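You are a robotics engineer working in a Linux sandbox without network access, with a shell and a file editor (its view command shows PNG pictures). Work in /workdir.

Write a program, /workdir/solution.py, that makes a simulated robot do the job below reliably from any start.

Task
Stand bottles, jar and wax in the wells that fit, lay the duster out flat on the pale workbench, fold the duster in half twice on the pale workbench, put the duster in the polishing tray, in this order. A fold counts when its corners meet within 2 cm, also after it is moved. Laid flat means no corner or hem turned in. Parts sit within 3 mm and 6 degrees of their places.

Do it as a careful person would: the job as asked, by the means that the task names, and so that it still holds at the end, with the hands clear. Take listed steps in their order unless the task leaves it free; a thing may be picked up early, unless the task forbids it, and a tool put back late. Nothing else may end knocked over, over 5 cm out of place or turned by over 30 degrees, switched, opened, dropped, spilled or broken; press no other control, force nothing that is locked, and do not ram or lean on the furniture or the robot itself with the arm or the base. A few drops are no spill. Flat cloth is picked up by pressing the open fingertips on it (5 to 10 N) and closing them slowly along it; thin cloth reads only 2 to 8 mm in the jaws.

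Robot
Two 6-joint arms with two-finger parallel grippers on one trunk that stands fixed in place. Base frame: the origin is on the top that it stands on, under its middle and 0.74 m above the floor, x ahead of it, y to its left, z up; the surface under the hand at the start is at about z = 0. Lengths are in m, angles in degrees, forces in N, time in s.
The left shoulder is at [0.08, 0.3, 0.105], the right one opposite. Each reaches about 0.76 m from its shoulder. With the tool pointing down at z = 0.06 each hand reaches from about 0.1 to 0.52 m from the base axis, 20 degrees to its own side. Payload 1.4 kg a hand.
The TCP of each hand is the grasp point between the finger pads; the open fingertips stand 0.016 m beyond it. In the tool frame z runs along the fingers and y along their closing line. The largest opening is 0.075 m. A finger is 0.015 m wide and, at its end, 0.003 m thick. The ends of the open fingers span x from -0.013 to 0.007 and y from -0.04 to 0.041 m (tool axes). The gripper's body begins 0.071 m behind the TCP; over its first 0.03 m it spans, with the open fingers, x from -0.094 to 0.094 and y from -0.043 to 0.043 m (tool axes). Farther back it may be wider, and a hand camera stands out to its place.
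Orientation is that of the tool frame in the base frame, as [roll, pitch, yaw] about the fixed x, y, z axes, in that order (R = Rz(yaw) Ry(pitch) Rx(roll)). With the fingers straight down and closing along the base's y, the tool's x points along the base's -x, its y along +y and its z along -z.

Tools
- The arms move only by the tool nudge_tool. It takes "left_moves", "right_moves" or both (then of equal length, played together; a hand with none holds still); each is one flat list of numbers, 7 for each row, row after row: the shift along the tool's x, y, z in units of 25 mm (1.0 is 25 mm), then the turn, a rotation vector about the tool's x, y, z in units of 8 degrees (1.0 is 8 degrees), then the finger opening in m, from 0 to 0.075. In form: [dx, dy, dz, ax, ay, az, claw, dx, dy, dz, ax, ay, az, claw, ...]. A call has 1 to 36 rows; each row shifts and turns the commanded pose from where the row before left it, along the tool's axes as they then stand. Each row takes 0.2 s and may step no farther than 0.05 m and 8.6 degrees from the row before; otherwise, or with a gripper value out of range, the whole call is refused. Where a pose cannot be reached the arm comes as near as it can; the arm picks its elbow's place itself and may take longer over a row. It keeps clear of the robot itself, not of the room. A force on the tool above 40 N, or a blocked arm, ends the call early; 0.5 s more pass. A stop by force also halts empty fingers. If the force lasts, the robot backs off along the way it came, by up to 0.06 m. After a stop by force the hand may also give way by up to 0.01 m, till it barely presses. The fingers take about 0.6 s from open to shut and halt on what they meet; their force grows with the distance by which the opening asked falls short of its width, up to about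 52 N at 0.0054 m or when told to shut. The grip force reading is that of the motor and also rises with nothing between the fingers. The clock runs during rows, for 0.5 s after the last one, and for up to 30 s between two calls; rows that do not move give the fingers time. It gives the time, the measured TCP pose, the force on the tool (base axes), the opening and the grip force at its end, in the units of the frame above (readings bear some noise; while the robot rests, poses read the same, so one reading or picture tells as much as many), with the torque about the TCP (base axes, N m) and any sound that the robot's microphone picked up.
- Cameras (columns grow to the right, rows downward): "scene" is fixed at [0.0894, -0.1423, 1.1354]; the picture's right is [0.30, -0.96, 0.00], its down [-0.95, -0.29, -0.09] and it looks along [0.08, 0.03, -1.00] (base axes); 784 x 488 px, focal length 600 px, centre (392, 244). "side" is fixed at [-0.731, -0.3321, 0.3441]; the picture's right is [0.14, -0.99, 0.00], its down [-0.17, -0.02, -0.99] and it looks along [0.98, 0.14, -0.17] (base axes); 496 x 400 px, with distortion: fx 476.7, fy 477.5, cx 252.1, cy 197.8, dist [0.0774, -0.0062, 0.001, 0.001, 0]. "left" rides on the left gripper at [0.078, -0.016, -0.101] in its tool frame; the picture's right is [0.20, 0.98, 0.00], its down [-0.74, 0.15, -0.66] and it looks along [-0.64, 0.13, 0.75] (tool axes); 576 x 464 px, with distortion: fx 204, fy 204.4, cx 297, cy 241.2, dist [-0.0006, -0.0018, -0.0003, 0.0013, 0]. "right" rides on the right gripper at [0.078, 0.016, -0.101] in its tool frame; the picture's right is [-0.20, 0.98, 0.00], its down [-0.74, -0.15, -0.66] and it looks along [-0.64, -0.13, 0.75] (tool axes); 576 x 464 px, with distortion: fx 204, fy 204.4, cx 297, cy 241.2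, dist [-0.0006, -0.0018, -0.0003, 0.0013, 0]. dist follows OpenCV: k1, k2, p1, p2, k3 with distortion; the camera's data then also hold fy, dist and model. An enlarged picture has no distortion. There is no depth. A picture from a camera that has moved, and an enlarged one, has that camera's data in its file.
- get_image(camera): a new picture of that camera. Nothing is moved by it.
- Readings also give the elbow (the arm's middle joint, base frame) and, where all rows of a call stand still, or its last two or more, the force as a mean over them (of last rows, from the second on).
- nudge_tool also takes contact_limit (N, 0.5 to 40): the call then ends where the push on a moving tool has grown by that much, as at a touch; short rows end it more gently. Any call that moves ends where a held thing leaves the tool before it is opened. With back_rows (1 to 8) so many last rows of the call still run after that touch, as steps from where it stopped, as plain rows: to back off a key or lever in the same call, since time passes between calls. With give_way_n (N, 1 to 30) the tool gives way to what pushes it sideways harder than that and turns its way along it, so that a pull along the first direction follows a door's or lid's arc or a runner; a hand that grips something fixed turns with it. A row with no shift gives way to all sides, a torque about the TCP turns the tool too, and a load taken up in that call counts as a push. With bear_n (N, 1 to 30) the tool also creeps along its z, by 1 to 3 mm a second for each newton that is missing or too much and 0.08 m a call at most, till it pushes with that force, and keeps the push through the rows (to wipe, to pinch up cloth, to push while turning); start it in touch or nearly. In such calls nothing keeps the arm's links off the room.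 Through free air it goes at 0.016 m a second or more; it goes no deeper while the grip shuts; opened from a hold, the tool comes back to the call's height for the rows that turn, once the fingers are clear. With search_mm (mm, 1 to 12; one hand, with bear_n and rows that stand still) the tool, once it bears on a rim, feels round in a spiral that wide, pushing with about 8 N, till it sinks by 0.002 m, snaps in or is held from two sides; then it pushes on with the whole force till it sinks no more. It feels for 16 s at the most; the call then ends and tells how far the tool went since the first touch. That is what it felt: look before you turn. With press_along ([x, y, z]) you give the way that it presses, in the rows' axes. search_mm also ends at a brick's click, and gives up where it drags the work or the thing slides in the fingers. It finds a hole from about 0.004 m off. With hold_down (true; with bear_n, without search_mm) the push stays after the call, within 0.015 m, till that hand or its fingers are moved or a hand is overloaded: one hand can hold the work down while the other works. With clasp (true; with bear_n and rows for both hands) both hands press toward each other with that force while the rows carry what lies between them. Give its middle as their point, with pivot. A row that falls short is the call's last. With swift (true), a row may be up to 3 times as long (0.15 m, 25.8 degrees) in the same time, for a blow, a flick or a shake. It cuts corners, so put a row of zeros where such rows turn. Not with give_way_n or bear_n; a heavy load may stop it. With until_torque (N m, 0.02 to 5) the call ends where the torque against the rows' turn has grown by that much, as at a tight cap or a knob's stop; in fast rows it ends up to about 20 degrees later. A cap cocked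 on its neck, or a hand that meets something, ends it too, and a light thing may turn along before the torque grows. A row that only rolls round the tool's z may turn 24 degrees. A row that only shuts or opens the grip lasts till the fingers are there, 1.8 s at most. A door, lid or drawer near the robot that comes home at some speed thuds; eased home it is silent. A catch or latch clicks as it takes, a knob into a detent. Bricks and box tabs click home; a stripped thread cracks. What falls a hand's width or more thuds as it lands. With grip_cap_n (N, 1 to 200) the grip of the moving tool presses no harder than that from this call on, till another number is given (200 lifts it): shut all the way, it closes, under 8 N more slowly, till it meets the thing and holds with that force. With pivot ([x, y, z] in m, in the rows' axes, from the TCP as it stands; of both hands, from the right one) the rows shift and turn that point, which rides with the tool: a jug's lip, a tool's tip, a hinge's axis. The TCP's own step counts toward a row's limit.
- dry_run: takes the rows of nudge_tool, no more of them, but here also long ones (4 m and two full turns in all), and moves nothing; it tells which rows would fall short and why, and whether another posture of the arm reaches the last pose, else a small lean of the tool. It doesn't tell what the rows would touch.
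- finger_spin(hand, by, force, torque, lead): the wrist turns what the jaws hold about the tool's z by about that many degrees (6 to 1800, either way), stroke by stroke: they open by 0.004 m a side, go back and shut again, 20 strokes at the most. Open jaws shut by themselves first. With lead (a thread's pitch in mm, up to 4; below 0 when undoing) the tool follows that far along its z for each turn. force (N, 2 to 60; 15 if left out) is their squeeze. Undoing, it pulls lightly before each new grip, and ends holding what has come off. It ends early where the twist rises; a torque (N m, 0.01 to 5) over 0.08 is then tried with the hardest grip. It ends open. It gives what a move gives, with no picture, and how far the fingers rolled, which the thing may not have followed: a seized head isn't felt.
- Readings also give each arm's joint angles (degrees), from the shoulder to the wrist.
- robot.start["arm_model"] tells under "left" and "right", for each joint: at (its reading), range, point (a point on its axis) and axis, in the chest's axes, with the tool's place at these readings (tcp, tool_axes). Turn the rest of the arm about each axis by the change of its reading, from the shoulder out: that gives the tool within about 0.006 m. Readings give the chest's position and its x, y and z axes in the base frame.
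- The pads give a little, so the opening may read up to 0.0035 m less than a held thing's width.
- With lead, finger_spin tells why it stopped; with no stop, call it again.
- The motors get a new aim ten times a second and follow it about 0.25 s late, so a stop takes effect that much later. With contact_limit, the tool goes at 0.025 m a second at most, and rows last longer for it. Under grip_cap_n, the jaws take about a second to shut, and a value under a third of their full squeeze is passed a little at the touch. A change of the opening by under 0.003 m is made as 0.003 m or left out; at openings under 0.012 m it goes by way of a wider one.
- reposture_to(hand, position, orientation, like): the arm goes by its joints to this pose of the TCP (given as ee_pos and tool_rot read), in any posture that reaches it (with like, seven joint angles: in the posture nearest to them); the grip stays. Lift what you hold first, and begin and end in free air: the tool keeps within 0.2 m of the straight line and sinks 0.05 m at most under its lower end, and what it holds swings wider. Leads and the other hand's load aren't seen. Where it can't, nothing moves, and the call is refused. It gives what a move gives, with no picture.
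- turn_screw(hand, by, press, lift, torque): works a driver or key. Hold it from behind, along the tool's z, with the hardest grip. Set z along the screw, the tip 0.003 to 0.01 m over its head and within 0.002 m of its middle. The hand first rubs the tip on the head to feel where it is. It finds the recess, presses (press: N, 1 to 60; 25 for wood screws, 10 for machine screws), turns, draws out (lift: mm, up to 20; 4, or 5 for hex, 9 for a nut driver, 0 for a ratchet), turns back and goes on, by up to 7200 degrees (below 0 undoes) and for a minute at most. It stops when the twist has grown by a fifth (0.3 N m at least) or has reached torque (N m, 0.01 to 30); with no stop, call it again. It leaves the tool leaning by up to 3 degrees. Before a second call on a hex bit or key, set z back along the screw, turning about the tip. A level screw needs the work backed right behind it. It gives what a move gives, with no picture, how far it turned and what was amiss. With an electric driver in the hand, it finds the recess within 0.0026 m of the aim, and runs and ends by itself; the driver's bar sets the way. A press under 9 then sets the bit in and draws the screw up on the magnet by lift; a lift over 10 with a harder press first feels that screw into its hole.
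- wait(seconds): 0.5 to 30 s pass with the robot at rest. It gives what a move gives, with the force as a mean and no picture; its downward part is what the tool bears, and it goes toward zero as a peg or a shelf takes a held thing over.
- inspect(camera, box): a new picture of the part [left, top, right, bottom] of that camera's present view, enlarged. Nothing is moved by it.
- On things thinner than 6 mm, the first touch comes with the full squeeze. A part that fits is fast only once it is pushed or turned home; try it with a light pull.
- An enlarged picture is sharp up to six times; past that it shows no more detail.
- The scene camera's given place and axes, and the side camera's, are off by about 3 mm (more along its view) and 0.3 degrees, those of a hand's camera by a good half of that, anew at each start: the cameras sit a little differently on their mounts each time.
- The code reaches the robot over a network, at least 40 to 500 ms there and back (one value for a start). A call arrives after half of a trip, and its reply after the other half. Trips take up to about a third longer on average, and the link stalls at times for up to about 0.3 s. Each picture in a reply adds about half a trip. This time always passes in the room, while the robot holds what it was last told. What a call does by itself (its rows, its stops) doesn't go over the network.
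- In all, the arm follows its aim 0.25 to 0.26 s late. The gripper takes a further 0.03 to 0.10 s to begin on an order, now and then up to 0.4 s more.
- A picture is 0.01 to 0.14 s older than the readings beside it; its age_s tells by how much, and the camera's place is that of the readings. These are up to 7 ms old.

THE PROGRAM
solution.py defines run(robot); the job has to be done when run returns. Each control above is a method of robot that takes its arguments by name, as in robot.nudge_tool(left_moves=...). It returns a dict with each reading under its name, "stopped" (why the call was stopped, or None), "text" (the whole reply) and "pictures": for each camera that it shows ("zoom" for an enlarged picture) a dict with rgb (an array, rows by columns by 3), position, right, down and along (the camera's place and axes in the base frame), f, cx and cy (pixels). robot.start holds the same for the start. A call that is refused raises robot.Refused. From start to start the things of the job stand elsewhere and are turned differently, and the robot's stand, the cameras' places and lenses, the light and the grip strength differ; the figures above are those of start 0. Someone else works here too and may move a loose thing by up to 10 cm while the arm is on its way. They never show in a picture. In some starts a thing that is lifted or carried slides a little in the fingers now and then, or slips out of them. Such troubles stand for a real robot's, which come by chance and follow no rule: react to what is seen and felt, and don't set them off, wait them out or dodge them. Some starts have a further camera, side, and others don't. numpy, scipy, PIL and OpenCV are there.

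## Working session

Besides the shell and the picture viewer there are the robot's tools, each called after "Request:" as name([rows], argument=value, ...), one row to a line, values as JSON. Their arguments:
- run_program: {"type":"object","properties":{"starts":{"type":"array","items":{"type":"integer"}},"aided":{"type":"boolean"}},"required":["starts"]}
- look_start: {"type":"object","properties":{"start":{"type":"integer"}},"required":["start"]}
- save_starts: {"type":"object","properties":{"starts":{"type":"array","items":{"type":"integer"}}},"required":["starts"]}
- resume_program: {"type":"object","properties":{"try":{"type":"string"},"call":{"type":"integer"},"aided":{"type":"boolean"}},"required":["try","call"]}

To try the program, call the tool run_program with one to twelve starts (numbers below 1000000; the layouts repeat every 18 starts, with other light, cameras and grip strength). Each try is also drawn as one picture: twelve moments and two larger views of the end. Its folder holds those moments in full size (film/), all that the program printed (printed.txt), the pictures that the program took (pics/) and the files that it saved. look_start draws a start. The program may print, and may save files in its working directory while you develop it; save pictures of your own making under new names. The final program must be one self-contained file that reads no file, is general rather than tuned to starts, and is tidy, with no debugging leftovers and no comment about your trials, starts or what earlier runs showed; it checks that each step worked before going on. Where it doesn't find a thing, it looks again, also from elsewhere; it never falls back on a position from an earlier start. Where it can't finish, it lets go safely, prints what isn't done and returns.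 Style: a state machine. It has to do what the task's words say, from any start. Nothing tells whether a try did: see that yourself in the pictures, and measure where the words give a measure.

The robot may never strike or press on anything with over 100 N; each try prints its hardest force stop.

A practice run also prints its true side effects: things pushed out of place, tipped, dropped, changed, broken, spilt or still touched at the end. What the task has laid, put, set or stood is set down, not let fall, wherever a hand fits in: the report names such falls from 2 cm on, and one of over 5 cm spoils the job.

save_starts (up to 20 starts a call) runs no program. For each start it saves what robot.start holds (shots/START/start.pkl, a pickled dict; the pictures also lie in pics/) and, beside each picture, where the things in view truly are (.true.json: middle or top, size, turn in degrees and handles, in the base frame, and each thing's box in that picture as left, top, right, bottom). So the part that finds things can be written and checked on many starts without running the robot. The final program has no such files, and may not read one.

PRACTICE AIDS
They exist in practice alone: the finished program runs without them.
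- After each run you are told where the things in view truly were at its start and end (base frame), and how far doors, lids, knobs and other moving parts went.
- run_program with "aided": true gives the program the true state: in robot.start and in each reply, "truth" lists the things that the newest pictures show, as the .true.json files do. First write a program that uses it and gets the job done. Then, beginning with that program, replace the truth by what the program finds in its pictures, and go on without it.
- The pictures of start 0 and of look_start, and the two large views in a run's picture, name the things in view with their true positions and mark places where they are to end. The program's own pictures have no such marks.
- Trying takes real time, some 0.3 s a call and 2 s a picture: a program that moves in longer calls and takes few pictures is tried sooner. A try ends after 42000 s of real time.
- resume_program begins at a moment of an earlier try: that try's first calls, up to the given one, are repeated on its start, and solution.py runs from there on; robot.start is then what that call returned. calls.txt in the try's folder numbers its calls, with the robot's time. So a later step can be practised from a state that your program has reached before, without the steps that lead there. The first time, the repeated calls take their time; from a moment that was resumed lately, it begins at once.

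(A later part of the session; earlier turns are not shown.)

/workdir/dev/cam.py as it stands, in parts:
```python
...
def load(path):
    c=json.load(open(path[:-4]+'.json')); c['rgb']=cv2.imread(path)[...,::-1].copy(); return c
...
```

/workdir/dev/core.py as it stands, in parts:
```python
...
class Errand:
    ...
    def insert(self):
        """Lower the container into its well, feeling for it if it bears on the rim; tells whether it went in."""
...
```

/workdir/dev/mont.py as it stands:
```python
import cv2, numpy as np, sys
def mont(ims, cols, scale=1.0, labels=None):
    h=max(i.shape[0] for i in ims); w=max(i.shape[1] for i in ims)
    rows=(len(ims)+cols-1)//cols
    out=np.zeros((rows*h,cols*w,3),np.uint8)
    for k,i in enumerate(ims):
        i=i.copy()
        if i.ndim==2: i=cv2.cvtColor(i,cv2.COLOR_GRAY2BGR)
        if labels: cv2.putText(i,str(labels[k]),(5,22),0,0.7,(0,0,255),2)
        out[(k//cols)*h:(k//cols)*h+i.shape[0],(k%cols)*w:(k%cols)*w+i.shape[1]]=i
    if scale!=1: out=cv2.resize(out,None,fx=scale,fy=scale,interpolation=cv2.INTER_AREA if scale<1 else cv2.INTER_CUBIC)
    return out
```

```bash
cd /workdir; cat parts/60_cloth.py; cat dev/w.py
```

```text
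# ------------------------------------------------------------ seeing the duster

SIDE = 0.356


class Tip:
    """A pointed place of the duster's outline, with the directions of its two flanks."""

    def __init__(self, index, place, rays):
        self.index, self.place, self.rays = index, place, rays
        self.inward = heading(rays[0] + rays[1])
        self.angle = abs(wrap(heading(rays[0]) - heading(rays[1])))


class Stretch:
    """A fairly straight part of the outline between two tips, and how well it lies along the weave."""

    def __init__(self, ends, outward, bulge, along_weave):
        self.ends, self.outward, self.bulge, self.along_weave = ends, outward, bulge, along_weave
        self.length = dist(ends[0].place, ends[1].place)
        self.middle = (ends[0].place + ends[1].place) / 2
        self.merit = (min(self.length, 0.34) / 0.1 + 2 * along_weave - bulge / 0.02
                      - sum(abs(tip.angle - 90) for tip in ends) / 60 - max(self.length - 0.37, 0) / 0.03)


class Outline:
    """The duster as one picture shows it, laid out on the bench."""

    def __init__(self, cam, grid, searched, blocked, level=0.003):
        self.grid, places = grid, grid.places()
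        self.rgb, seen = grid.picture(cam, level)
        self.seen = seen & (sample(blocked, project(cam, np.dstack([places, 0 * seen]))) == 0)
        cloth = (yellower_than_wood(self.rgb, self.seen) > 0.23) & seen & searched
        labels, _ = ndimage.label(ndimage.binary_opening(cloth, iterations=2))
        self.mask = ndimage.binary_fill_holes(labels == 1 + np.argmax(np.bincount(labels.ravel(), minlength=2)[1:]))
        self.share = self.mask.sum() * grid.cell ** 2 / SIDE ** 2
        if self.share < 0.015:
            raise Setback("the duster is not to be seen")
        contour = max(cv2.findContours(self.mask.astype(np.uint8), cv2.RETR_EXTERNAL, cv2.CHAIN_APPROX_NONE)[0], key=len)
        self.rim = grid.place(contour[:, 0, ::-1])
        self.cells = places[self.mask]
        self.middle = self.cells.mean(0)
        self.depth = ndimage.distance_transform_edt(self.mask) * grid.cell
        self.in_view = grid.read(ndimage.binary_erosion(self.seen, iterations=int(0.008 / grid.cell)), self.rim)

    def tips(self):
        """The outline's pointed places that lie in plain view."""
        disc = np.hypot(*(np.indices((41, 41)) - 20)) * self.grid.cell < 0.025
        angles = 360 * self.grid.read(cv2.filter2D(self.mask.astype(np.float32), -1, disc / disc.sum()), self.rim) - 8
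        tips = []
        for k in np.flatnonzero((angles == ndimage.minimum_filter1d(angles, 31, mode="wrap")) & (angles < 145) & self.in_view):
            flanks = [self.rim[(k + way * np.arange(5, 28)) % len(self.rim)] for way in (1, -1)]
            middles = [flank.mean(0) for flank in flanks]
            rays = [np.linalg.svd(flank - middle)[2][0] for flank, middle in zip(flanks, middles)]
            rays = [ray * np.sign(ray @ (middle - self.rim[k])) for ray, middle in zip(rays, middles)]
            apex = middles[0] + rays[0] * np.linalg.lstsq(np.transpose(rays), middles[1] - middles[0], rcond=None)[0][0]
            if all(dist(self.rim[k], tip.place) > 0.015 for tip in tips):
                tips.append(Tip(k, apex if dist(apex, self.rim[k]) < 0.007 else self.rim[k], rays))
        return tips

    def weave(self):
        """For each cell, the strength of the red check line through it times e to the 4i(its heading)."""
        red = tints(self.rgb, 1.2)[1]
        xx, xy, yy = (cv2.Sobel(red, cv2.CV_32F, 2 - k, k, ksize=5) for k in (2, 1, 0))
        bend = (xx - yy + 2j * xy)[self.mask]
        strength = np.minimum(abs(bend), np.maximum(-(xx + yy)[self.mask], 0)) * (self.depth[self.mask] > 0.006)
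        return np.maximum(strength - 2 * np.median(abs(bend)), 0) * np.exp(2j * np.angle(bend))

    def stretches(self):
        weave, found = self.weave(), []
        for a, b in itertools.permutations(self.tips(), 2):
            along, length = unit(b.place - a.place), dist(a.place, b.place)
            across = np.array([-along[1], along[0]])
            bulge = abs((np.roll(self.rim, -a.index, 0)[:(b.index - a.index) % len(self.rim) + 1] - a.place) @ across).max()
            if length > 0.11 and bulge < 0.06:
                run, depth = ((self.cells - a.place) @ np.column_stack([along, across])).T
                lines = weave[(run > 0) & (run < length) & (abs(depth) < 0.06)]
                match = (lines.sum() * np.exp(-4j * np.radians(heading(along)))).real / (abs(lines).sum() + 1e-9)
                found.append(Stretch((a, b), across * np.sign((a.place - self.middle) @ across), bulge, match))
        return found

    def on_check_line(self, place, along):
        """The place moved sideways onto the red line that runs near it for some way along a direction."""
        offsets, across = np.arange(-0.014, 0.0141, 0.0005), toward(heading(along) + 90)
        places = place + offsets[:, None, None] * across + np.linspace(-0.005, 0.025, 15)[:, None] * along
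        redness = sample(tints(self.rgb, 0.8)[1], self.grid.index(places)[..., ::-1] + 0.5).mean(1)
        return place + offsets[redness.argmax()] * across

    def edge_from(self, place, inward):
        """Where the cloth begins on a line through a place near its edge."""
        line = place + np.arange(-0.02, 0.03, 0.001)[:, None] * inward
        return line[self.grid.read(self.mask, line).argmax()]

    def spot(self, tip, yaw, width):
        """The place nearest to a tip where both open fingers come down on cloth, or None."""
        near = self.cells[np.linalg.norm(self.cells - tip.place, axis=1) < 0.06]
        soles = np.array([side * width / 2 * toward(yaw + 90) + end * 0.005 * toward(yaw) for side in (-1, 1) for end in (-1, 1)])
        near = near[self.grid.read(self.depth, near[:, None] + soles).min(1) > 0.008]
        return near[np.linalg.norm(near - tip.place, axis=1).argmin()] if len(near) else None


class Sheet:
    """The four-sided figure that fits an outline best, and how far the outline strays from it."""

    def __init__(self, outline):
        rim = outline.rim
        centre, self.size, turn = cv2.minAreaRect(rim.astype(np.float32))
        corners = cv2.boxPoints((centre, self.size, turn)).astype(float)
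        for _ in range(2):
            sides = []
            for a, b in zip(corners, np.roll(corners, -1, 0)):
                run, off = (rim - a) @ unit(b - a) / dist(a, b), (rim - a) @ toward(heading(b - a) + 90)
                near = rim[(run > 0.08) & (run < 0.92) & (abs(off) < 0.04)]
                line = cv2.fitLine((1000 * (near if len(near) > 10 else np.array([a, b]))).astype(np.float32), cv2.DIST_L1, 0, 0.01, 0.01)
                dx, dy, x, y = line.ravel()
                sides.append(vec(-dy, dx, (dy * x - dx * y) / 1000))
            crossings = np.cross(np.roll(sides, 1, 0), sides)
            corners = crossings[:, :2] / crossings[:, 2:]
        self.corners, following = corners, np.roll(corners, -1, 0)
        self.lengths = np.linalg.norm(following - corners, axis=1)
        self.midpoints = (corners + following) / 2
        border = np.vstack([corners + (following - corners) * t for t in np.linspace(0, 1, 100)])
        gaps = np.linalg.norm(border[:, None] - rim, axis=2)
        self.stray = max(gaps.min(0).max(), gaps.min(1).max())
        self.whole, self.middle = outline.in_view.all(), corners.mean(0)

    def ends(self, way):
        """The midpoints of the two opposite sides that lie hindmost and foremost in a direction."""
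        k = np.argmin(self.midpoints @ way)
        return self.midpoints[k], self.midpoints[k - 2]

    def fits(self, long, short, under, over, stray):
        """Whether it is a rectangle of these sides, within so much under and over, and the outline keeps to it."""
        excess = np.sort(self.lengths) - [short, short, long, long]
        return bool(self.whole and excess.min() > -under and excess.max() < over and self.stray < stray)


def outline_in(room, cam, low, high, cell=0.0015, level=0.003):
    """The outline of the duster within a rectangle of the bench, or None."""
    grid = Grid(low, high, cell)
    cells = np.dstack([grid.places(), np.full(grid.shape, level)]).reshape(-1, 3)
    behind = [hidden_by(cells, cam["position"], t.foot, t.radius + 0.007, t.height + 0.004) for t in room.tray.containers]
    searched = ((cells[:, 0] < room.front + 0.04) & ~np.any(behind, 0)).reshape(grid.shape)
    blocked = room.arm_mask(cam) if cam["position"][2] > OVERHEAD else finger_mask(cam["rgb"])
    try:
        return Outline(cam, grid, searched, blocked, level)
    except Setback:
        return None


def search_duster(room):
    """The duster's rough outline, sought over all the bench: from above, past the arms, then with the hand cameras."""
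    rig, bench = room.rig, ((-0.1, -0.9), (0.75, 0.9), 0.004, 0.015)

    def views():
        yield rig.picture("scene")
        room.clear_view(np.vstack([patch((0.1, y - 0.15), (0.45, y + 0.15)) for y in (-0.55, 0.55)]))
        yield rig.picture("scene")
        for y, arm in itertools.product((0.55, 0.1), rig.arms):
            yield look_at(room, arm, patch((0.1, arm.side * y - 0.15), (0.45, arm.side * y + 0.15)))

    for cam in views():
        outline = outline_in(room, cam, *bench)
        if outline:
            return outline
    raise Setback("the duster is not to be seen")


def see_duster(room, low, high, level=0.003):
    """The duster's outline, from an enlarged picture of where it should lie, or else of where it is found."""
    rig, low, high = room.rig, vec(low), vec(high)
    for _ in range(3):
        room.clear_view(patch(low, high))
        cam = rig.close_up("scene", rig.scene, patch(low - 0.03, high + 0.03))
        room.survey(cam)
        outline = outline_in(room, cam, low - 0.03, high + 0.03, level=level)
        rim = (outline or search_duster(room)).rim
        if outline and outline.in_view.all():
            return outline
        covered = outline and (rim.min(0) > low).all() and (rim.max(0) < high).all()
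        low, high = rim.min(0) - 0.04, rim.max(0) + 0.04
        if covered:
            break
    arm = rig.arms[0 if rim[:, 1].mean() > 0 else 1]
    other = outline_in(room, look_at(room, arm, patch(low, high)), low - 0.03, high + 0.03, level=level)
    if other and (other.in_view.all() or not outline):
        return other
    if not outline:
        raise Setback("the duster is not to be seen")
    return outline
"""dev wrapper round the real program: logs, overlays, checkpoints"""
from h import *
import core
from core import *
import traceback
class G: rec=None; job=None; t0=time.time(); stop=None
def log(*a):
    with open('log.txt','a') as f: print(G.rec.n if G.rec else '',*a,file=f)
def mm(a): return str(np.rint(1000*np.asarray(a,float)).astype(int).tolist()).replace(' ','')
def corners():
    d=G.rec.truth.get('duster',{}); return np.array(d.get('own_corners',np.zeros((4,3))))
def gaps():
    C=corners(); return [int(1000*dist(C[i],C[j])) for i,j in itertools.combinations(range(4),2)]
class QuietRec(Rec):
    def __getattr__(s,name):
        if name.startswith('__'): raise AttributeError(name)
        def call(**k):
            rep=getattr(s.r,name)(**k); s.n+=1; s.note(rep); s.last=rep
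            if s.save and name in('get_image','inspect'):
                c=list(rep['pictures'].values())[0]; f=f"v{s.n:04d}_{k['camera']}{'z' if name=='inspect' else ''}"
                cv2.imwrite(f+'.png',c['rgb'][...,::-1])
                json.dump({**{a:(b.tolist() if hasattr(b,'tolist') else b) for a,b in c.items() if a!='rgb'},'truth':rep.get('truth'),'r':s.readings},open(f+'.json','w'))
            if name in('nudge_tool','wait'):
                odd=[l for l in rep['text'].split('\n') if l.strip() and not l.startswith(('clock','left_','right_','chest','left joints','right joints','stops so far'))]
                if odd: log('   !',' | '.join(odd)[:260])
                s.readings={a:b for a,b in rep.items() if a.startswith(('left','right'))}
            return rep
        return call
def wrap_fn(owner,name,after=None,before=None):
    f=getattr(owner,name)
    def g(*a,**k):
        if before: before(*a,**k)
        r=f(*a,**k)
        if after: after(r,*a,**k)
        return r
    g.__name__=name; setattr(owner,name,g)
def overlay(o,*a,**k):
    d=G.rec.truth.get('duster',{}); g=o.grid; im=o.rgb[::-1,::-1,::-1].copy()
    def uv(q): i=g.index(q); return (int(g.shape[1]-1-i[1]),int(g.shape[0]-1-i[0]))
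    for k,q in enumerate(d.get('own_corners',[])): cv2.circle(im,uv(q),3,(255,0,0),1); cv2.putText(im,str(k),uv(q),0,0.5,(255,0,0),1)
    for t in o.tips(): cv2.line(im,uv(t.place),uv(t.place+0.02*toward(t.inward)),(0,0,255),1)
    try: s=Sheet(o); fit=f'{mm(s.lengths)} stray {1000*s.stray:.0f} whole {int(s.whole)}'
    except Exception as e: fit=repr(e)
    G.last=(f'o{G.rec.n:04d}.png',im,uv); cv2.imwrite(G.last[0],im)
    log('see',mm(corners()),d.get('lies_open'),'top',d.get('top_z'),'share %.2f'%o.share,fit,gaps())
def note_take(H,P,*a,**k):
    C=corners(); log('take',[(p.arm.name[0],mm(p.spot),int(p.yaw),p.lean,'c%d:%d'%(np.linalg.norm(C[:,:2]-p.spot,axis=1).argmin(),1000*np.linalg.norm(C[:,:2]-p.spot,axis=1).min())) for p in P])
    if hasattr(G,'last'):
        f,im,uv=G.last
        for p in P:
            a,b=(uv(p.spot+k*p.width/2*toward(p.yaw+90)) for k in(1,-1)); cv2.line(im,a,b,(0,150,0) if p.arm.side>0 else (150,0,150),2)
        cv2.imwrite(f,im)
def install():
    wrap_fn(core,'see_duster',overlay)
    wrap_fn(Hands,'take',lambda r,H,P,*a,**k:log('  widths',[p.arm.reading('width') for p in P]),note_take)
    wrap_fn(Spreader,'lay_outward',before=lambda s,p:log('  outward span %.3f turn %d'%(p.span,p.turn)))
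    wrap_fn(Spreader,'lay_inward',before=lambda s,p,*g:log('  inward',*g,'span %.3f turn %d'%(p.span,p.turn)))
    wrap_fn(Errand,'run',before=lambda e:log('errand',e.thing.name,e.arm.name,e.lean,np.round(e.yaws),len(e.stops)))
    wrap_fn(Errand,'insert',lambda r,e:log('  insert',r,mm(e.arm.pose()[0]-e.pose(e.room.tray.well(e.thing),0)[0]),e.arm.reading('width')))
    wrap_fn(Container,'fit_top',lambda r,t,cam,l,top:log('  top',mm(r[0]-top[:2]),'%.2f'%r[1]) if cam['position'][2]<0.5 else 0)
    wrap_fn(core,'find_containers',lambda r,room:log('wells',[mm((t.foot-room.tray.well(t))[:2]) for t in room.tray.containers],mm(room.tray.middle),'%.0f'%room.tray.yaw))
    wrap_fn(core,'slide_tray',lambda r,room,g,*a:log('slid',mm(room.tray.middle),'%.0f'%room.tray.yaw,'front %.3f'%room.front))
    def peek(tag):
        def f(r,F,*a,**k):
            rig=F.rig; at=np.mean([a.tip() for a in rig.arms if a.tip()[2]<0.25],0)
            pts=np.array([vec(at[:2]+[a*.13,b*.13],z) for a in(-1,1) for b in(-1,1) for z in(0,at[2]+0.03)])
            if 'side' in G.rec.start['pictures']: rig.close_up('side',G.rec.start['pictures']['side'],pts)
            else: rig.close_up('scene',rig.scene,pts)
            log(' ',tag,[a.reading('width') for a in rig.arms],[mm(a.tip()) for a in rig.arms],mm(corners()),gaps())
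        return f
    for n in('ruck','grip_hem'): wrap_fn(Folder,n,peek(n))
    wrap_fn(Folder,'release',peek('released'),lambda F,*a:peek('laid')(0,F))
    wrap_fn(Hands,'push',before=lambda H,P:log('push',[(mm(p.spot),mm(p.drift[:2]),p.yaw,p.lean) for p in P]))
    wrap_fn(Spreader,'toss',before=lambda *a:log('toss'))
    for name in STATES:
        def make(name,f=getattr(Job,name)):
            def g(job):
                G.job=job; rec=job.rig.robot; job.rig.robot=None
                pickle.dump((job,name,rec.n,rec.truth),open(f'ck{rec.n:04d}.pkl','wb')); job.rig.robot=rec
                log('==',name,'t=%.0f wall %.0f cpu %.0f'%(rec.clock,time.time()-G.t0,time.process_time()))
                if name==G.stop: return 'done'
                try: return f(job)
                except Exception as e:
                    log('  XX',repr(e),'<',' < '.join(fr.name for fr in traceback.extract_tb(e.__traceback__)[::-1] if fr.name!='g')); raise
            g.__name__=name; return g
        setattr(Job,name,make(name))
def fresh(robot,stop=None,**limits):
    for k,v in limits.items(): STATES[k]=(v,STATES[k][1])
    G.rec=QuietRec(robot); G.stop=stop; install(); core.run(G.rec); log('end')
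def load_job(robot,run,n):
    job,name,n,tr=pickle.load(open(f'/workdir/runs/{run}/ck{n:04d}.pkl','rb')); G.rec=job.rig.robot=QuietRec(robot,n); G.rec.truth=tr; G.job=job
    return job,name
def go(job,state,stop=None,**limits):
    """the program's own loop from a state on"""
    G.stop=stop; entered=dict.fromkeys(STATES,0)
    while state!='done':
        entered[state]+=1
        if entered[state]>limits.get(state,STATES[state][0]): log('limit',state); break
        try: state=getattr(job,state)()
        except (Setback,G.rec.r.Refused) as t: job.let_go()
    log('end')
```

```bash
cd /workdir; python3 dev/sq.py 094 0,4,8,12 | cut -c1-1500; cat dev/sq.py; cat dev/mv.py; grep -h '==' runs/094_start3/log.txt | head -30
```

```text
## 0 <park> <fetch> 240:.15 T 256:.20 i16 282:.28 i13 306:.45 i23 332:.73 G29 359:.74 O32 390:.72 G32 413:.94[346,351,352,330]s13z12 G30 441:.98[350,351,350,353]s10z12 X(pinch took no) 462:.94[348,347,352,326]s11z12 G34 489:.98[349,348,353,353]s10z12 O30 512:.75 G31 536:.98[350,345,353,354]s14z18 O32 559:.74 G32 584:.98[356,353,345,351]s6z13 <fold> <fold2> 603:.49[354,177,354,173]s6g[1,19] <bring> 646:.25[181,202,177,165]s27g63 <park> <fetch> 650:.25 i14 X(arms would meet) 672:.12 X(arms would meet) 690:.11 T 711:.16 i24 738:.24 X(hand fell short) G35
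## 4 <park> <fetch> 224:.07 T 240:.24 G28 267:.48 i28 291:.70 i27 313:.69 i28 335:.75 i27 358:.73 O29 378:.53 G29 404:.89 G28 430:.78 X(pinch took no) 449:.80 O31 471:.58 G31 495:.91[359,355,349,295]s20z23 O30 517:.62 G26 541:.96[357,350,350,348]s41z12 O30 561:.72 G26 585:.95[353,346,347,349]s47z1 G29 612:.94[329,348,356,346]s18z14 G28 639:.83 O30 661:.67 G31 684:.98[348,351,357,351]s18z18 G33
## 8 <park> <fetch> 189:.12 T 205:.30 G26 233:.83 O32 254:.59 G30 280:.97[348,354,355,344]s19z1 O33 301:.62 G31 324:.94[349,359,357,320]s23z1 O30 346:.63 G29 371:.87 O31 390:.61 G29 416:.96[333,355,354,351]s8z1 X(pinch took no) 436:.96[341,351,355,347]s13z1 O30 458:.62 G34 480:.94[318,348,358,356]s8z17 O30 499:.63 X(pinch took no) 518:.62 i31 541:.76 G33 569:.78 O30 590:.61 G34 616:.97[355,360,343,348]s25z14 G33 640:.97[359,341,350,359]s25z13 G33
## 12 <park> <fetch> 196:.15 T 212:.28 i17 235:.52 G28 262:.73 O28 i25 309:.80 G26 336:.96[339,355,358,343]s12z13 O33 360:.72 G33 385:.98[343,351,355,352]s9z13 O31 410:.74 G32 434:.93[343,355,317,350]s28z13 G31 459:.96[333,356,351,352]s12z13 G31 483:.97[333,356,354,352]s11z13 X(pinch took no) 502:.93[354,344,353,323]s12z16 O32 525:.72 G31 550:.97[352,355,352,347]s19z11 X(pinch took no) 569:.94[350,333,349,351]s14z11 G30 597:1.00[355,353,355,354]s14z11 G34 620:1.00[356,355,352,357]s13z11 G33 644:1.00[356,356,351,357]s13z12 G33 669:1.00[354,352,357,355]s13z12 G34
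"""compact sequence of the cloth stages"""
import sys,re
run=sys.argv[1]
for s in sys.argv[2].split(','):
    out=[]; last=None
    for l in open(f'/workdir/runs/{run}_start{s}/log.txt'):
        m=re.match(r'(\d+) see (\S+) (\S+) top (\S+) share (\S+) (\S+) stray (\d+) whole (\d) (.*)',l)
        if m:
            C=eval(m[2]); g=eval(m[9]); t=f"{m[1]}:{m[5][1:] if m[5][0]=='0' else m[5]}"
            if float(m[5])>0.9: t+=f"{m[6]}s{m[7]}z{max(c[2] for c in C)}"
            elif state in('fold_again',): t+=f"{m[6]}s{m[7]}g{sorted(g)[:2]}".replace(' ','')
            elif state in('bring_tray','stow_duster','return_tray'): t+=f"{m[6]}s{m[7]}g{max(g)}"
            if m[8]=='0': t+='(part)'
            if t.split(':',1)[1]!=last: out.append(t)
            last=t.split(':',1)[1]
        m=re.match(r'\d+ == (\w+)',l)
        if m:
            state=m[1]
            if state not in('spread_duster','stand_containers','survey','calibrate'): out.append('<'+state.split('_')[0]+('2' if state=='fold_again' else '')+'>')
        m=re.match(r'\d+ +(inward|outward) (True|False)? ?span (\S+)',l)
        if m: out.append({'True':'G','False':'i',None:'O'}[m[2]]+m[3][2:4])
        if re.match(r'\d+ toss',l): out.append('T')
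        m=re.search(r"XX \w+\('(.*?)'\)",l)
        if m and state!='stand_containers': out.append('X('+' '.join(m[1].split()[1:4])+')')
    print('##',s,' '.join(out))
import sys,glob,os; sys.path.insert(0,'/workdir/dev')
from mont import *
run=sys.argv[1]; pat=sys.argv[2] if len(sys.argv)>2 else 'v*'; cols=int(sys.argv[3]) if len(sys.argv)>3 else 3; sc=float(sys.argv[4]) if len(sys.argv)>4 else 0.6
fs=[]
for r in sorted(glob.glob(f'/workdir/runs/{run}')):
  for p in pat.split(','): fs+=sorted(glob.glob(f'{r}/{p}.png')+glob.glob(f'{r}/{p}.jpg'))
a=int(sys.argv[5]) if len(sys.argv)>5 else 0; b=int(sys.argv[6]) if len(sys.argv)>6 else 40
print(len(fs)); fs=fs[a:b]
cv2.imwrite('/workdir/view/m.png',mont([cv2.imread(f) for f in fs],cols,sc,[(f.split('/')[3].split('start')[1]+':' if '*' in run else '')+os.path.basename(f)[:-4] for f in fs]))
0 == survey t=0 wall 0 cpu 0
4 == calibrate t=12 wall 48 cpu 8
61 == stand_containers t=107 wall 138 cpu 19
92 == stand_containers t=155 wall 178 cpu 20
120 == stand_containers t=197 wall 214 cpu 21
143 == stand_containers t=235 wall 246 cpu 22
172 == stand_containers t=280 wall 283 cpu 23
174 == park_tray t=282 wall 285 cpu 24
191 == fetch_duster t=314 wall 318 cpu 25
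207 == spread_duster t=360 wall 474 cpu 25
235 == spread_duster t=433 wall 653 cpu 27
264 == spread_duster t=510 wall 785 cpu 28
267 == fold_once t=517 wall 790 cpu 29
282 == fold_again t=552 wall 857 cpu 29
322 == bring_tray t=644 wall 1083 cpu 33
325 == park_tray t=653 wall 1088 cpu 33
327 == fetch_duster t=655 wall 1090 cpu 33
328 == spread_duster t=655 wall 1091 cpu 33
351 == spread_duster t=710 wall 1265 cpu 34
374 == spread_duster t=773 wall 1449 cpu 36
399 == spread_duster t=838 wall 1656 cpu 37
422 == spread_duster t=894 wall 1778 cpu 38
444 == spread_duster t=947 wall 1874 cpu 39
471 == spread_duster t=1015 wall 2019 cpu 40
474 == fold_once t=1023 wall 2025 cpu 41
489 == fold_again t=1059 wall 2094 cpu 41
529 == bring_tray t=1158 wall 2347 cpu 45
532 == park_tray t=1166 wall 2353 cpu 46
534 == fetch_duster t=1170 wall 2356 cpu 46
535 == spread_duster t=1170 wall 2357 cpu 46
```

```bash
cd /workdir; cat > dev/pick.py <<'E'
"""montage of chosen overlays: RUN s:n,n,n s:n ..."""
import sys,glob,os; sys.path.insert(0,'/workdir/dev')
from mont import *
run=sys.argv[1]; cols=int(sys.argv[2]); sc=float(sys.argv[3]); fs=[]; names=[]
for a in sys.argv[4:]:
    s,ns=a.split(':')
    for n in ns.split(','):
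        f=glob.glob(f'/workdir/runs/{run}_start{s}/{n[0]}{int(n[1:]):04d}*.png' if n[0].isalpha() else f'/workdir/runs/{run}_start{s}/o{int(n):04d}.png'); fs.append(f[0]); names.append(f'{s}:{n}')
cv2.imwrite('/workdir/view/m.png',mont([cv2.imread(f) for f in fs],cols,sc,names))
E
python3 dev/pick.py 094 5 0.95 0:413,441,489,536,584 4:495,541,585,612,684 8:280,324,416,480,616 12:336,385,434,550,597
```

```text
(no output)
```

View /workdir/view/m.png

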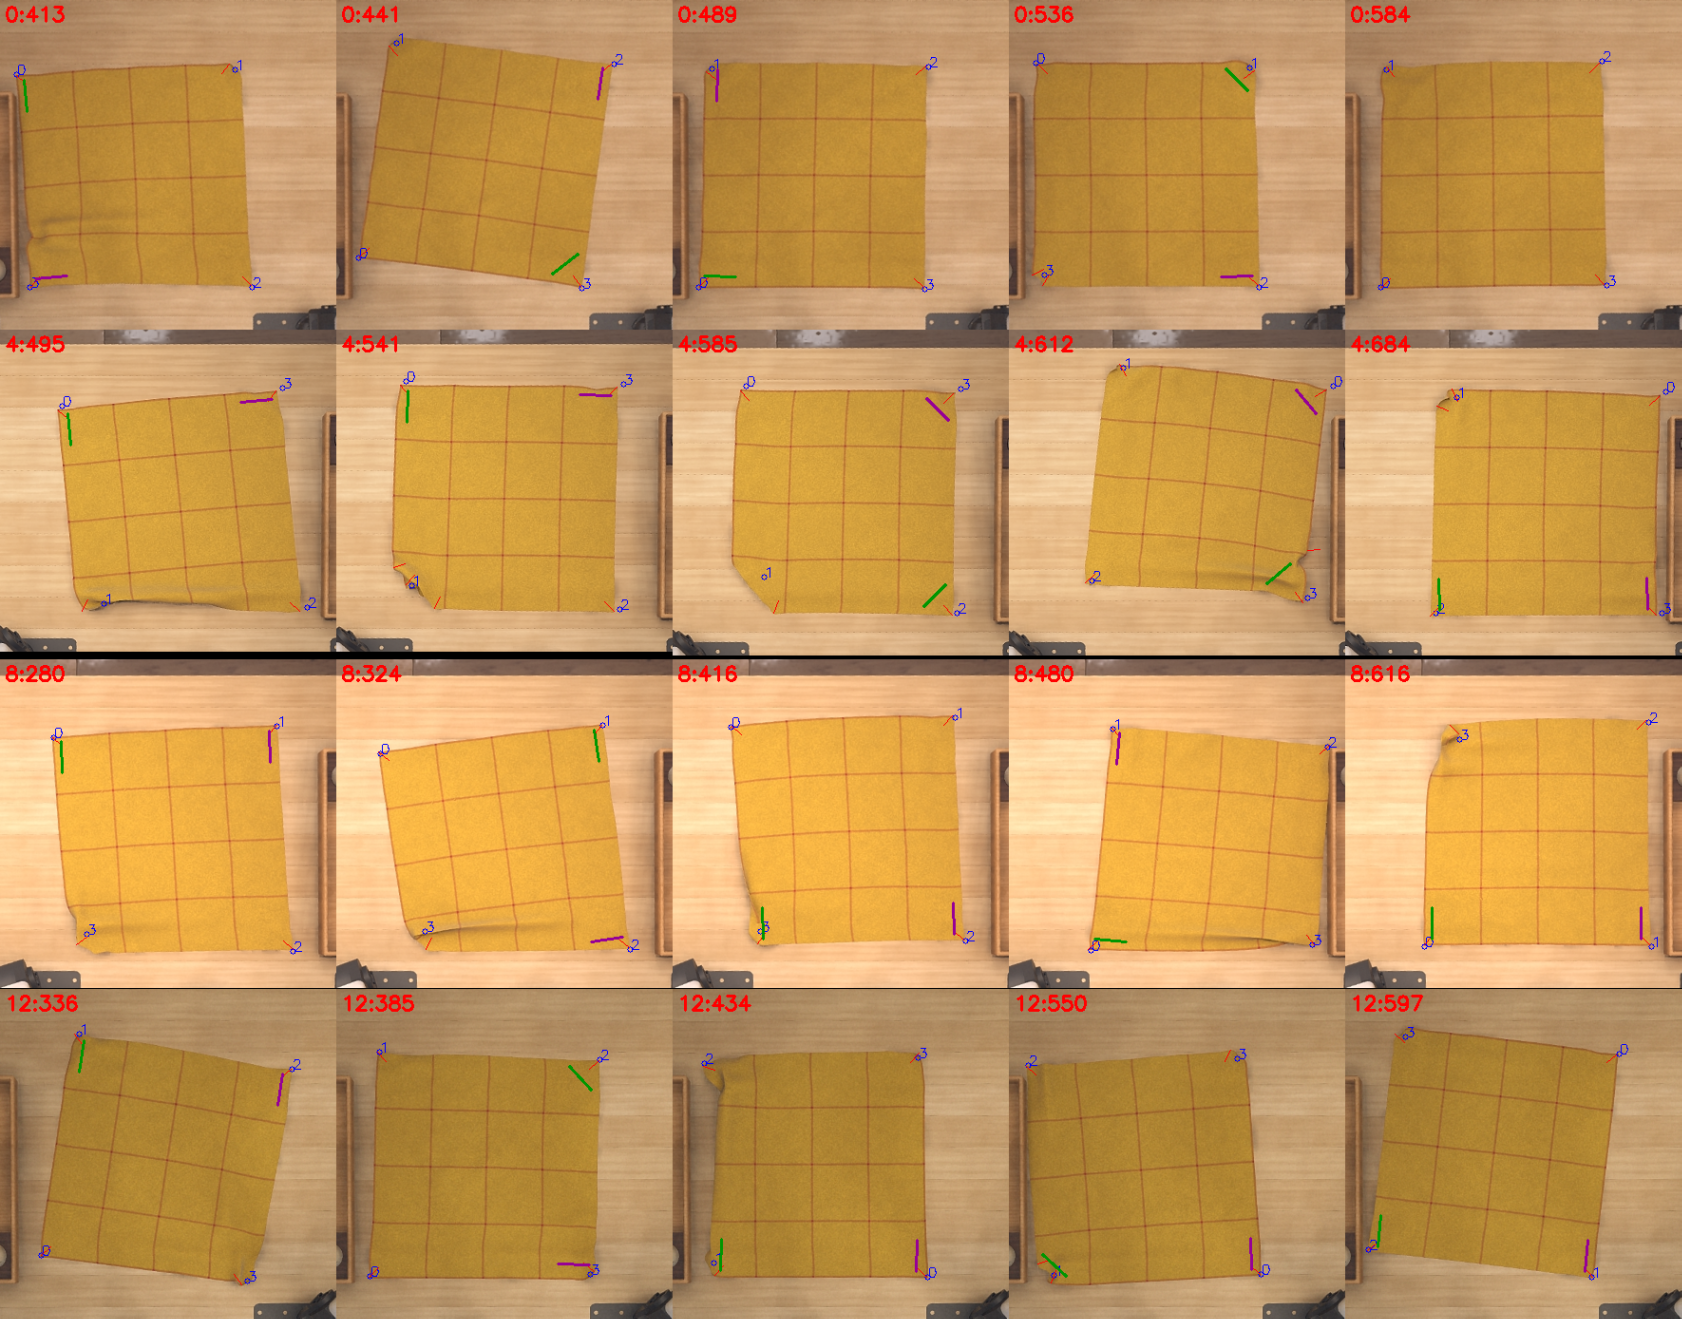

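```bash
cd /workdir; python3 - <<'E'
import json,glob
for s,n in((12,597),(12,385),(0,584),(8,280),(4,585),(3,264)):
    f=glob.glob(f'runs/094_start{s}/v{n:04d}*.json')[0]; t=json.load(open(f))['truth']
    d=[x for x in t if x.get('name')=='duster'][0] if isinstance(t,list) else t['duster']
    print(s,n,{k:v for k,v in d.items() if k not in('box',)})
E
cat runs/094_start12/printed.txt | head; ls runs/094_start12 | grep -v '^[vo][0-9]\|^ck'; grep -h 'see\|take\|widths\|inward\|outward' runs/094_start12/log.txt | sed -n 14,60p | cut -c1-230
```

```text
12 597 {'name': 'duster', 'centre': [0.333, -0.037, 0.001], 'corners': [[0.134, -0.19, 0.001], [0.487, -0.233, 0.001], [0.512, 0.119, 0.001], [0.178, 0.163, 0.003]], 'top_z': 0.011, 'own_corners': [[0.487, -0.233, 0.001], [0.134, -0.19, 0.001], [0.178, 0.163, 0.003], [0.513, 0.105, 0.011]], 'lies_open': 1.0}
12 385 {'name': 'duster', 'centre': [0.307, -0.037, 0.001], 'corners': [[0.138, -0.202, 0.013], [0.477, -0.217, 0.001], [0.489, 0.132, 0.001], [0.136, 0.146, 0.001]], 'top_z': 0.013, 'own_corners': [[0.136, 0.146, 0.001], [0.489, 0.132, 0.001], [0.477, -0.217, 0.001], [0.138, -0.202, 0.013]], 'lies_open': 0.99}
0 584 {'name': 'duster', 'centre': [0.314, -0.034, 0.001], 'corners': [[0.135, 0.144, 0.001], [0.139, -0.213, 0.001], [0.492, -0.206, 0.001], [0.479, 0.135, 0.013]], 'top_z': 0.013, 'own_corners': [[0.135, 0.144, 0.001], [0.479, 0.135, 0.013], [0.492, -0.206, 0.001], [0.139, -0.213, 0.001]], 'lies_open': 0.98}
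8 280 {'name': 'duster', 'centre': [0.297, 0.056, 0.001], 'corners': [[0.482, -0.108, 0.001], [0.464, 0.245, 0.001], [0.134, 0.202, 0.005], [0.127, -0.133, 0.001]], 'top_z': 0.016, 'own_corners': [[0.464, 0.245, 0.001], [0.482, -0.108, 0.001], [0.127, -0.133, 0.001], [0.153, 0.192, 0.001]], 'lies_open': 0.97}
4 585 {'name': 'duster', 'centre': [0.316, 0.05, 0.001], 'corners': [[0.49, -0.126, 0.001], [0.494, 0.214, 0.001], [0.14, 0.164, 0.001], [0.136, -0.12, 0.001]], 'top_z': 0.013, 'own_corners': [[0.494, 0.214, 0.001], [0.192, 0.185, 0.001], [0.136, -0.12, 0.001], [0.49, -0.126, 0.001]], 'lies_open': 0.96}
spread_duster: a pinch took no cloth
spread_duster: a pinch took no cloth
Not finished: the duster is not laid flat, folded or put away
calls.txt
film
film.png
log.txt
pics
printed.txt
solution.py
273   widths [0.0017, 0.002]
278   outward span 0.289 turn -74
286 see [[581,134,4],[598,-187,8],[377,-154,9],[296,131,5]] 0.73 top 0.033 share 0.73 [321,294,326,272] stray 41 whole 1 [321, 352, 285, 223, 438, 296]
286 take [('l', '[325,119]', -86, 0, 'c3:31'), ('r', '[331,-124]', 48, 10, 'c2:54')]
298   widths [0.002, 0.002]
302   inward False span 0.253 turn 3
309 see [[510,110,3],[481,-213,1],[230,-187,1],[201,86,1]] 0.81 top 0.027 share 0.80 [339,328,300,290] stray 28 whole 1 [324, 408, 309, 252, 409, 274]
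309 take [('l', '[474,99]', -89, 25, 'c0:38'), ('r', '[211,75]', 0, 0, 'c3:14')]
322   widths [0.0017, 0.002]
327   inward True span 0.268 turn -89
336 see [[169,134,1],[518,75,1],[462,-262,5],[128,-191,13]] 0.97 top 0.015 share 0.96 [339,355,358,343] stray 12 whole 1 [353, 492, 327, 341, 472, 341]
336 take [('l', '[483,71]', -99, 15, 'c1:35'), ('r', '[430,-243]', 80, 0, 'c2:37')]
347   widths [0.002, 0.002]
352   outward span 0.338 turn -9
360 see [[308,133,1],[592,136,1],[589,-200,1],[333,-202,14]] 0.74 top 0.025 share 0.72 [239,355,269,344] stray 23 whole 1 [284, 435, 336, 336, 426, 256]
360 take [('l', '[342,125]', -87, 0, 'c0:34'), ('r', '[359,-187]', 92, 0, 'c3:29')]
371   widths [0.002, 0.002]
376   inward True span 0.330 turn 2
385 see [[136,146,1],[489,132,1],[477,-217,1],[138,-202,13]] 0.99 top 0.013 share 0.98 [343,351,355,352] stray 9 whole 1 [353, 498, 348, 349, 484, 339]
385 take [('l', '[448,-186]', -46, 40, 'c2:42'), ('r', '[154,-175]', -1, 0, 'c3:30')]
398   widths [0.0017, 0.002]
403   outward span 0.313 turn -91
410 see [[313,-224,1],[300,121,1],[594,133,3],[554,-196,18]] 0.75 top 0.027 share 0.74 [327,251,344,299] stray 15 whole 1 [345, 454, 243, 294, 406, 331]
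410 take [('l', '[327,98]', -87, 0, 'c1:35'), ('r', '[345,-206]', 92, 0, 'c0:36')]
420   widths [0.002, 0.002]
425   inward True span 0.325 turn 2
434 see [[134,-203,2],[156,134,1],[471,150,4],[481,-188,13]] 0.94 top 0.029 share 0.93 [343,355,317,350] stray 28 whole 1 [337, 488, 347, 315, 457, 338]
434 take [('l', '[169,123]', -90, -5, 'c1:17'), ('r', '[168,-186]', 89, 5, 'c0:37')]
446   widths [0.002, 0.002]
450   inward True span 0.316 turn 0
459 see [[135,-199,2],[154,137,1],[482,160,6],[482,-181,13]] 0.96 top 0.018 share 0.96 [333,356,351,352] stray 12 whole 1 [336, 499, 347, 328, 457, 341]
459 take [('l', '[166,126]', -89, -5, 'c1:16'), ('r', '[169,-183]', 90, 5, 'c0:37')]
470   widths [0.002, 0.0017]
474   inward True span 0.317 turn 0
483 see [[134,-197,2],[157,135,1],[483,159,6],[481,-182,13]] 0.98 top 0.018 share 0.97 [333,356,354,352] stray 11 whole 1 [332, 498, 347, 326, 453, 341]
483 take [('l', '[460,-162]', -42, 35, 'c3:29'), ('r', '[148,-163]', 2, 0, 'c0:36')]
497   XX Setback('a pinch took no cloth') < clamp < take < step < spread_duster
502 see [[149,-197,1],[178,121,1],[509,119,6],[487,-202,16]] 0.94 top 0.017 share 0.93 [354,344,353,323] stray 12 whole 1 [319, 479, 338, 331, 447, 321]
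502 take [('l', '[475,111]', -92, 5, 'c2:34'), ('r', '[463,-190]', 87, 0, 'c3:26')]
514   widths [0.002, 0.002]
519   outward span 0.327 turn -2
525 see [[314,-211,3],[336,111,1],[561,138,7],[547,-201,17]] 0.74 top 0.017 share 0.72 [266,361,266,322] stray 11 whole 1 [322, 427, 233, 226, 376, 339]
525 take [('l', '[348,105]', -89, 0, 'c1:12'), ('r', '[349,-195]', 90, 0, 'c0:38')]
536   widths [0.002, 0.002]
541   inward True span 0.319 turn 0
550 see [[138,-198,2],[137,129,1],[469,169,1],[479,-161,11]] 0.98 top 0.013 share 0.97 [352,355,352,347] stray 19 whole 1 [327, 494, 343, 334, 448, 330]
550 take [('l', '[153,128]', -42, 0, 'c1:15'), ('r', '[170,-183]', 92, 0, 'c0:35')]Traceback (most recent call last):
  File "<stdin>", line 3, in <module>
IndexError: list index out of range
```

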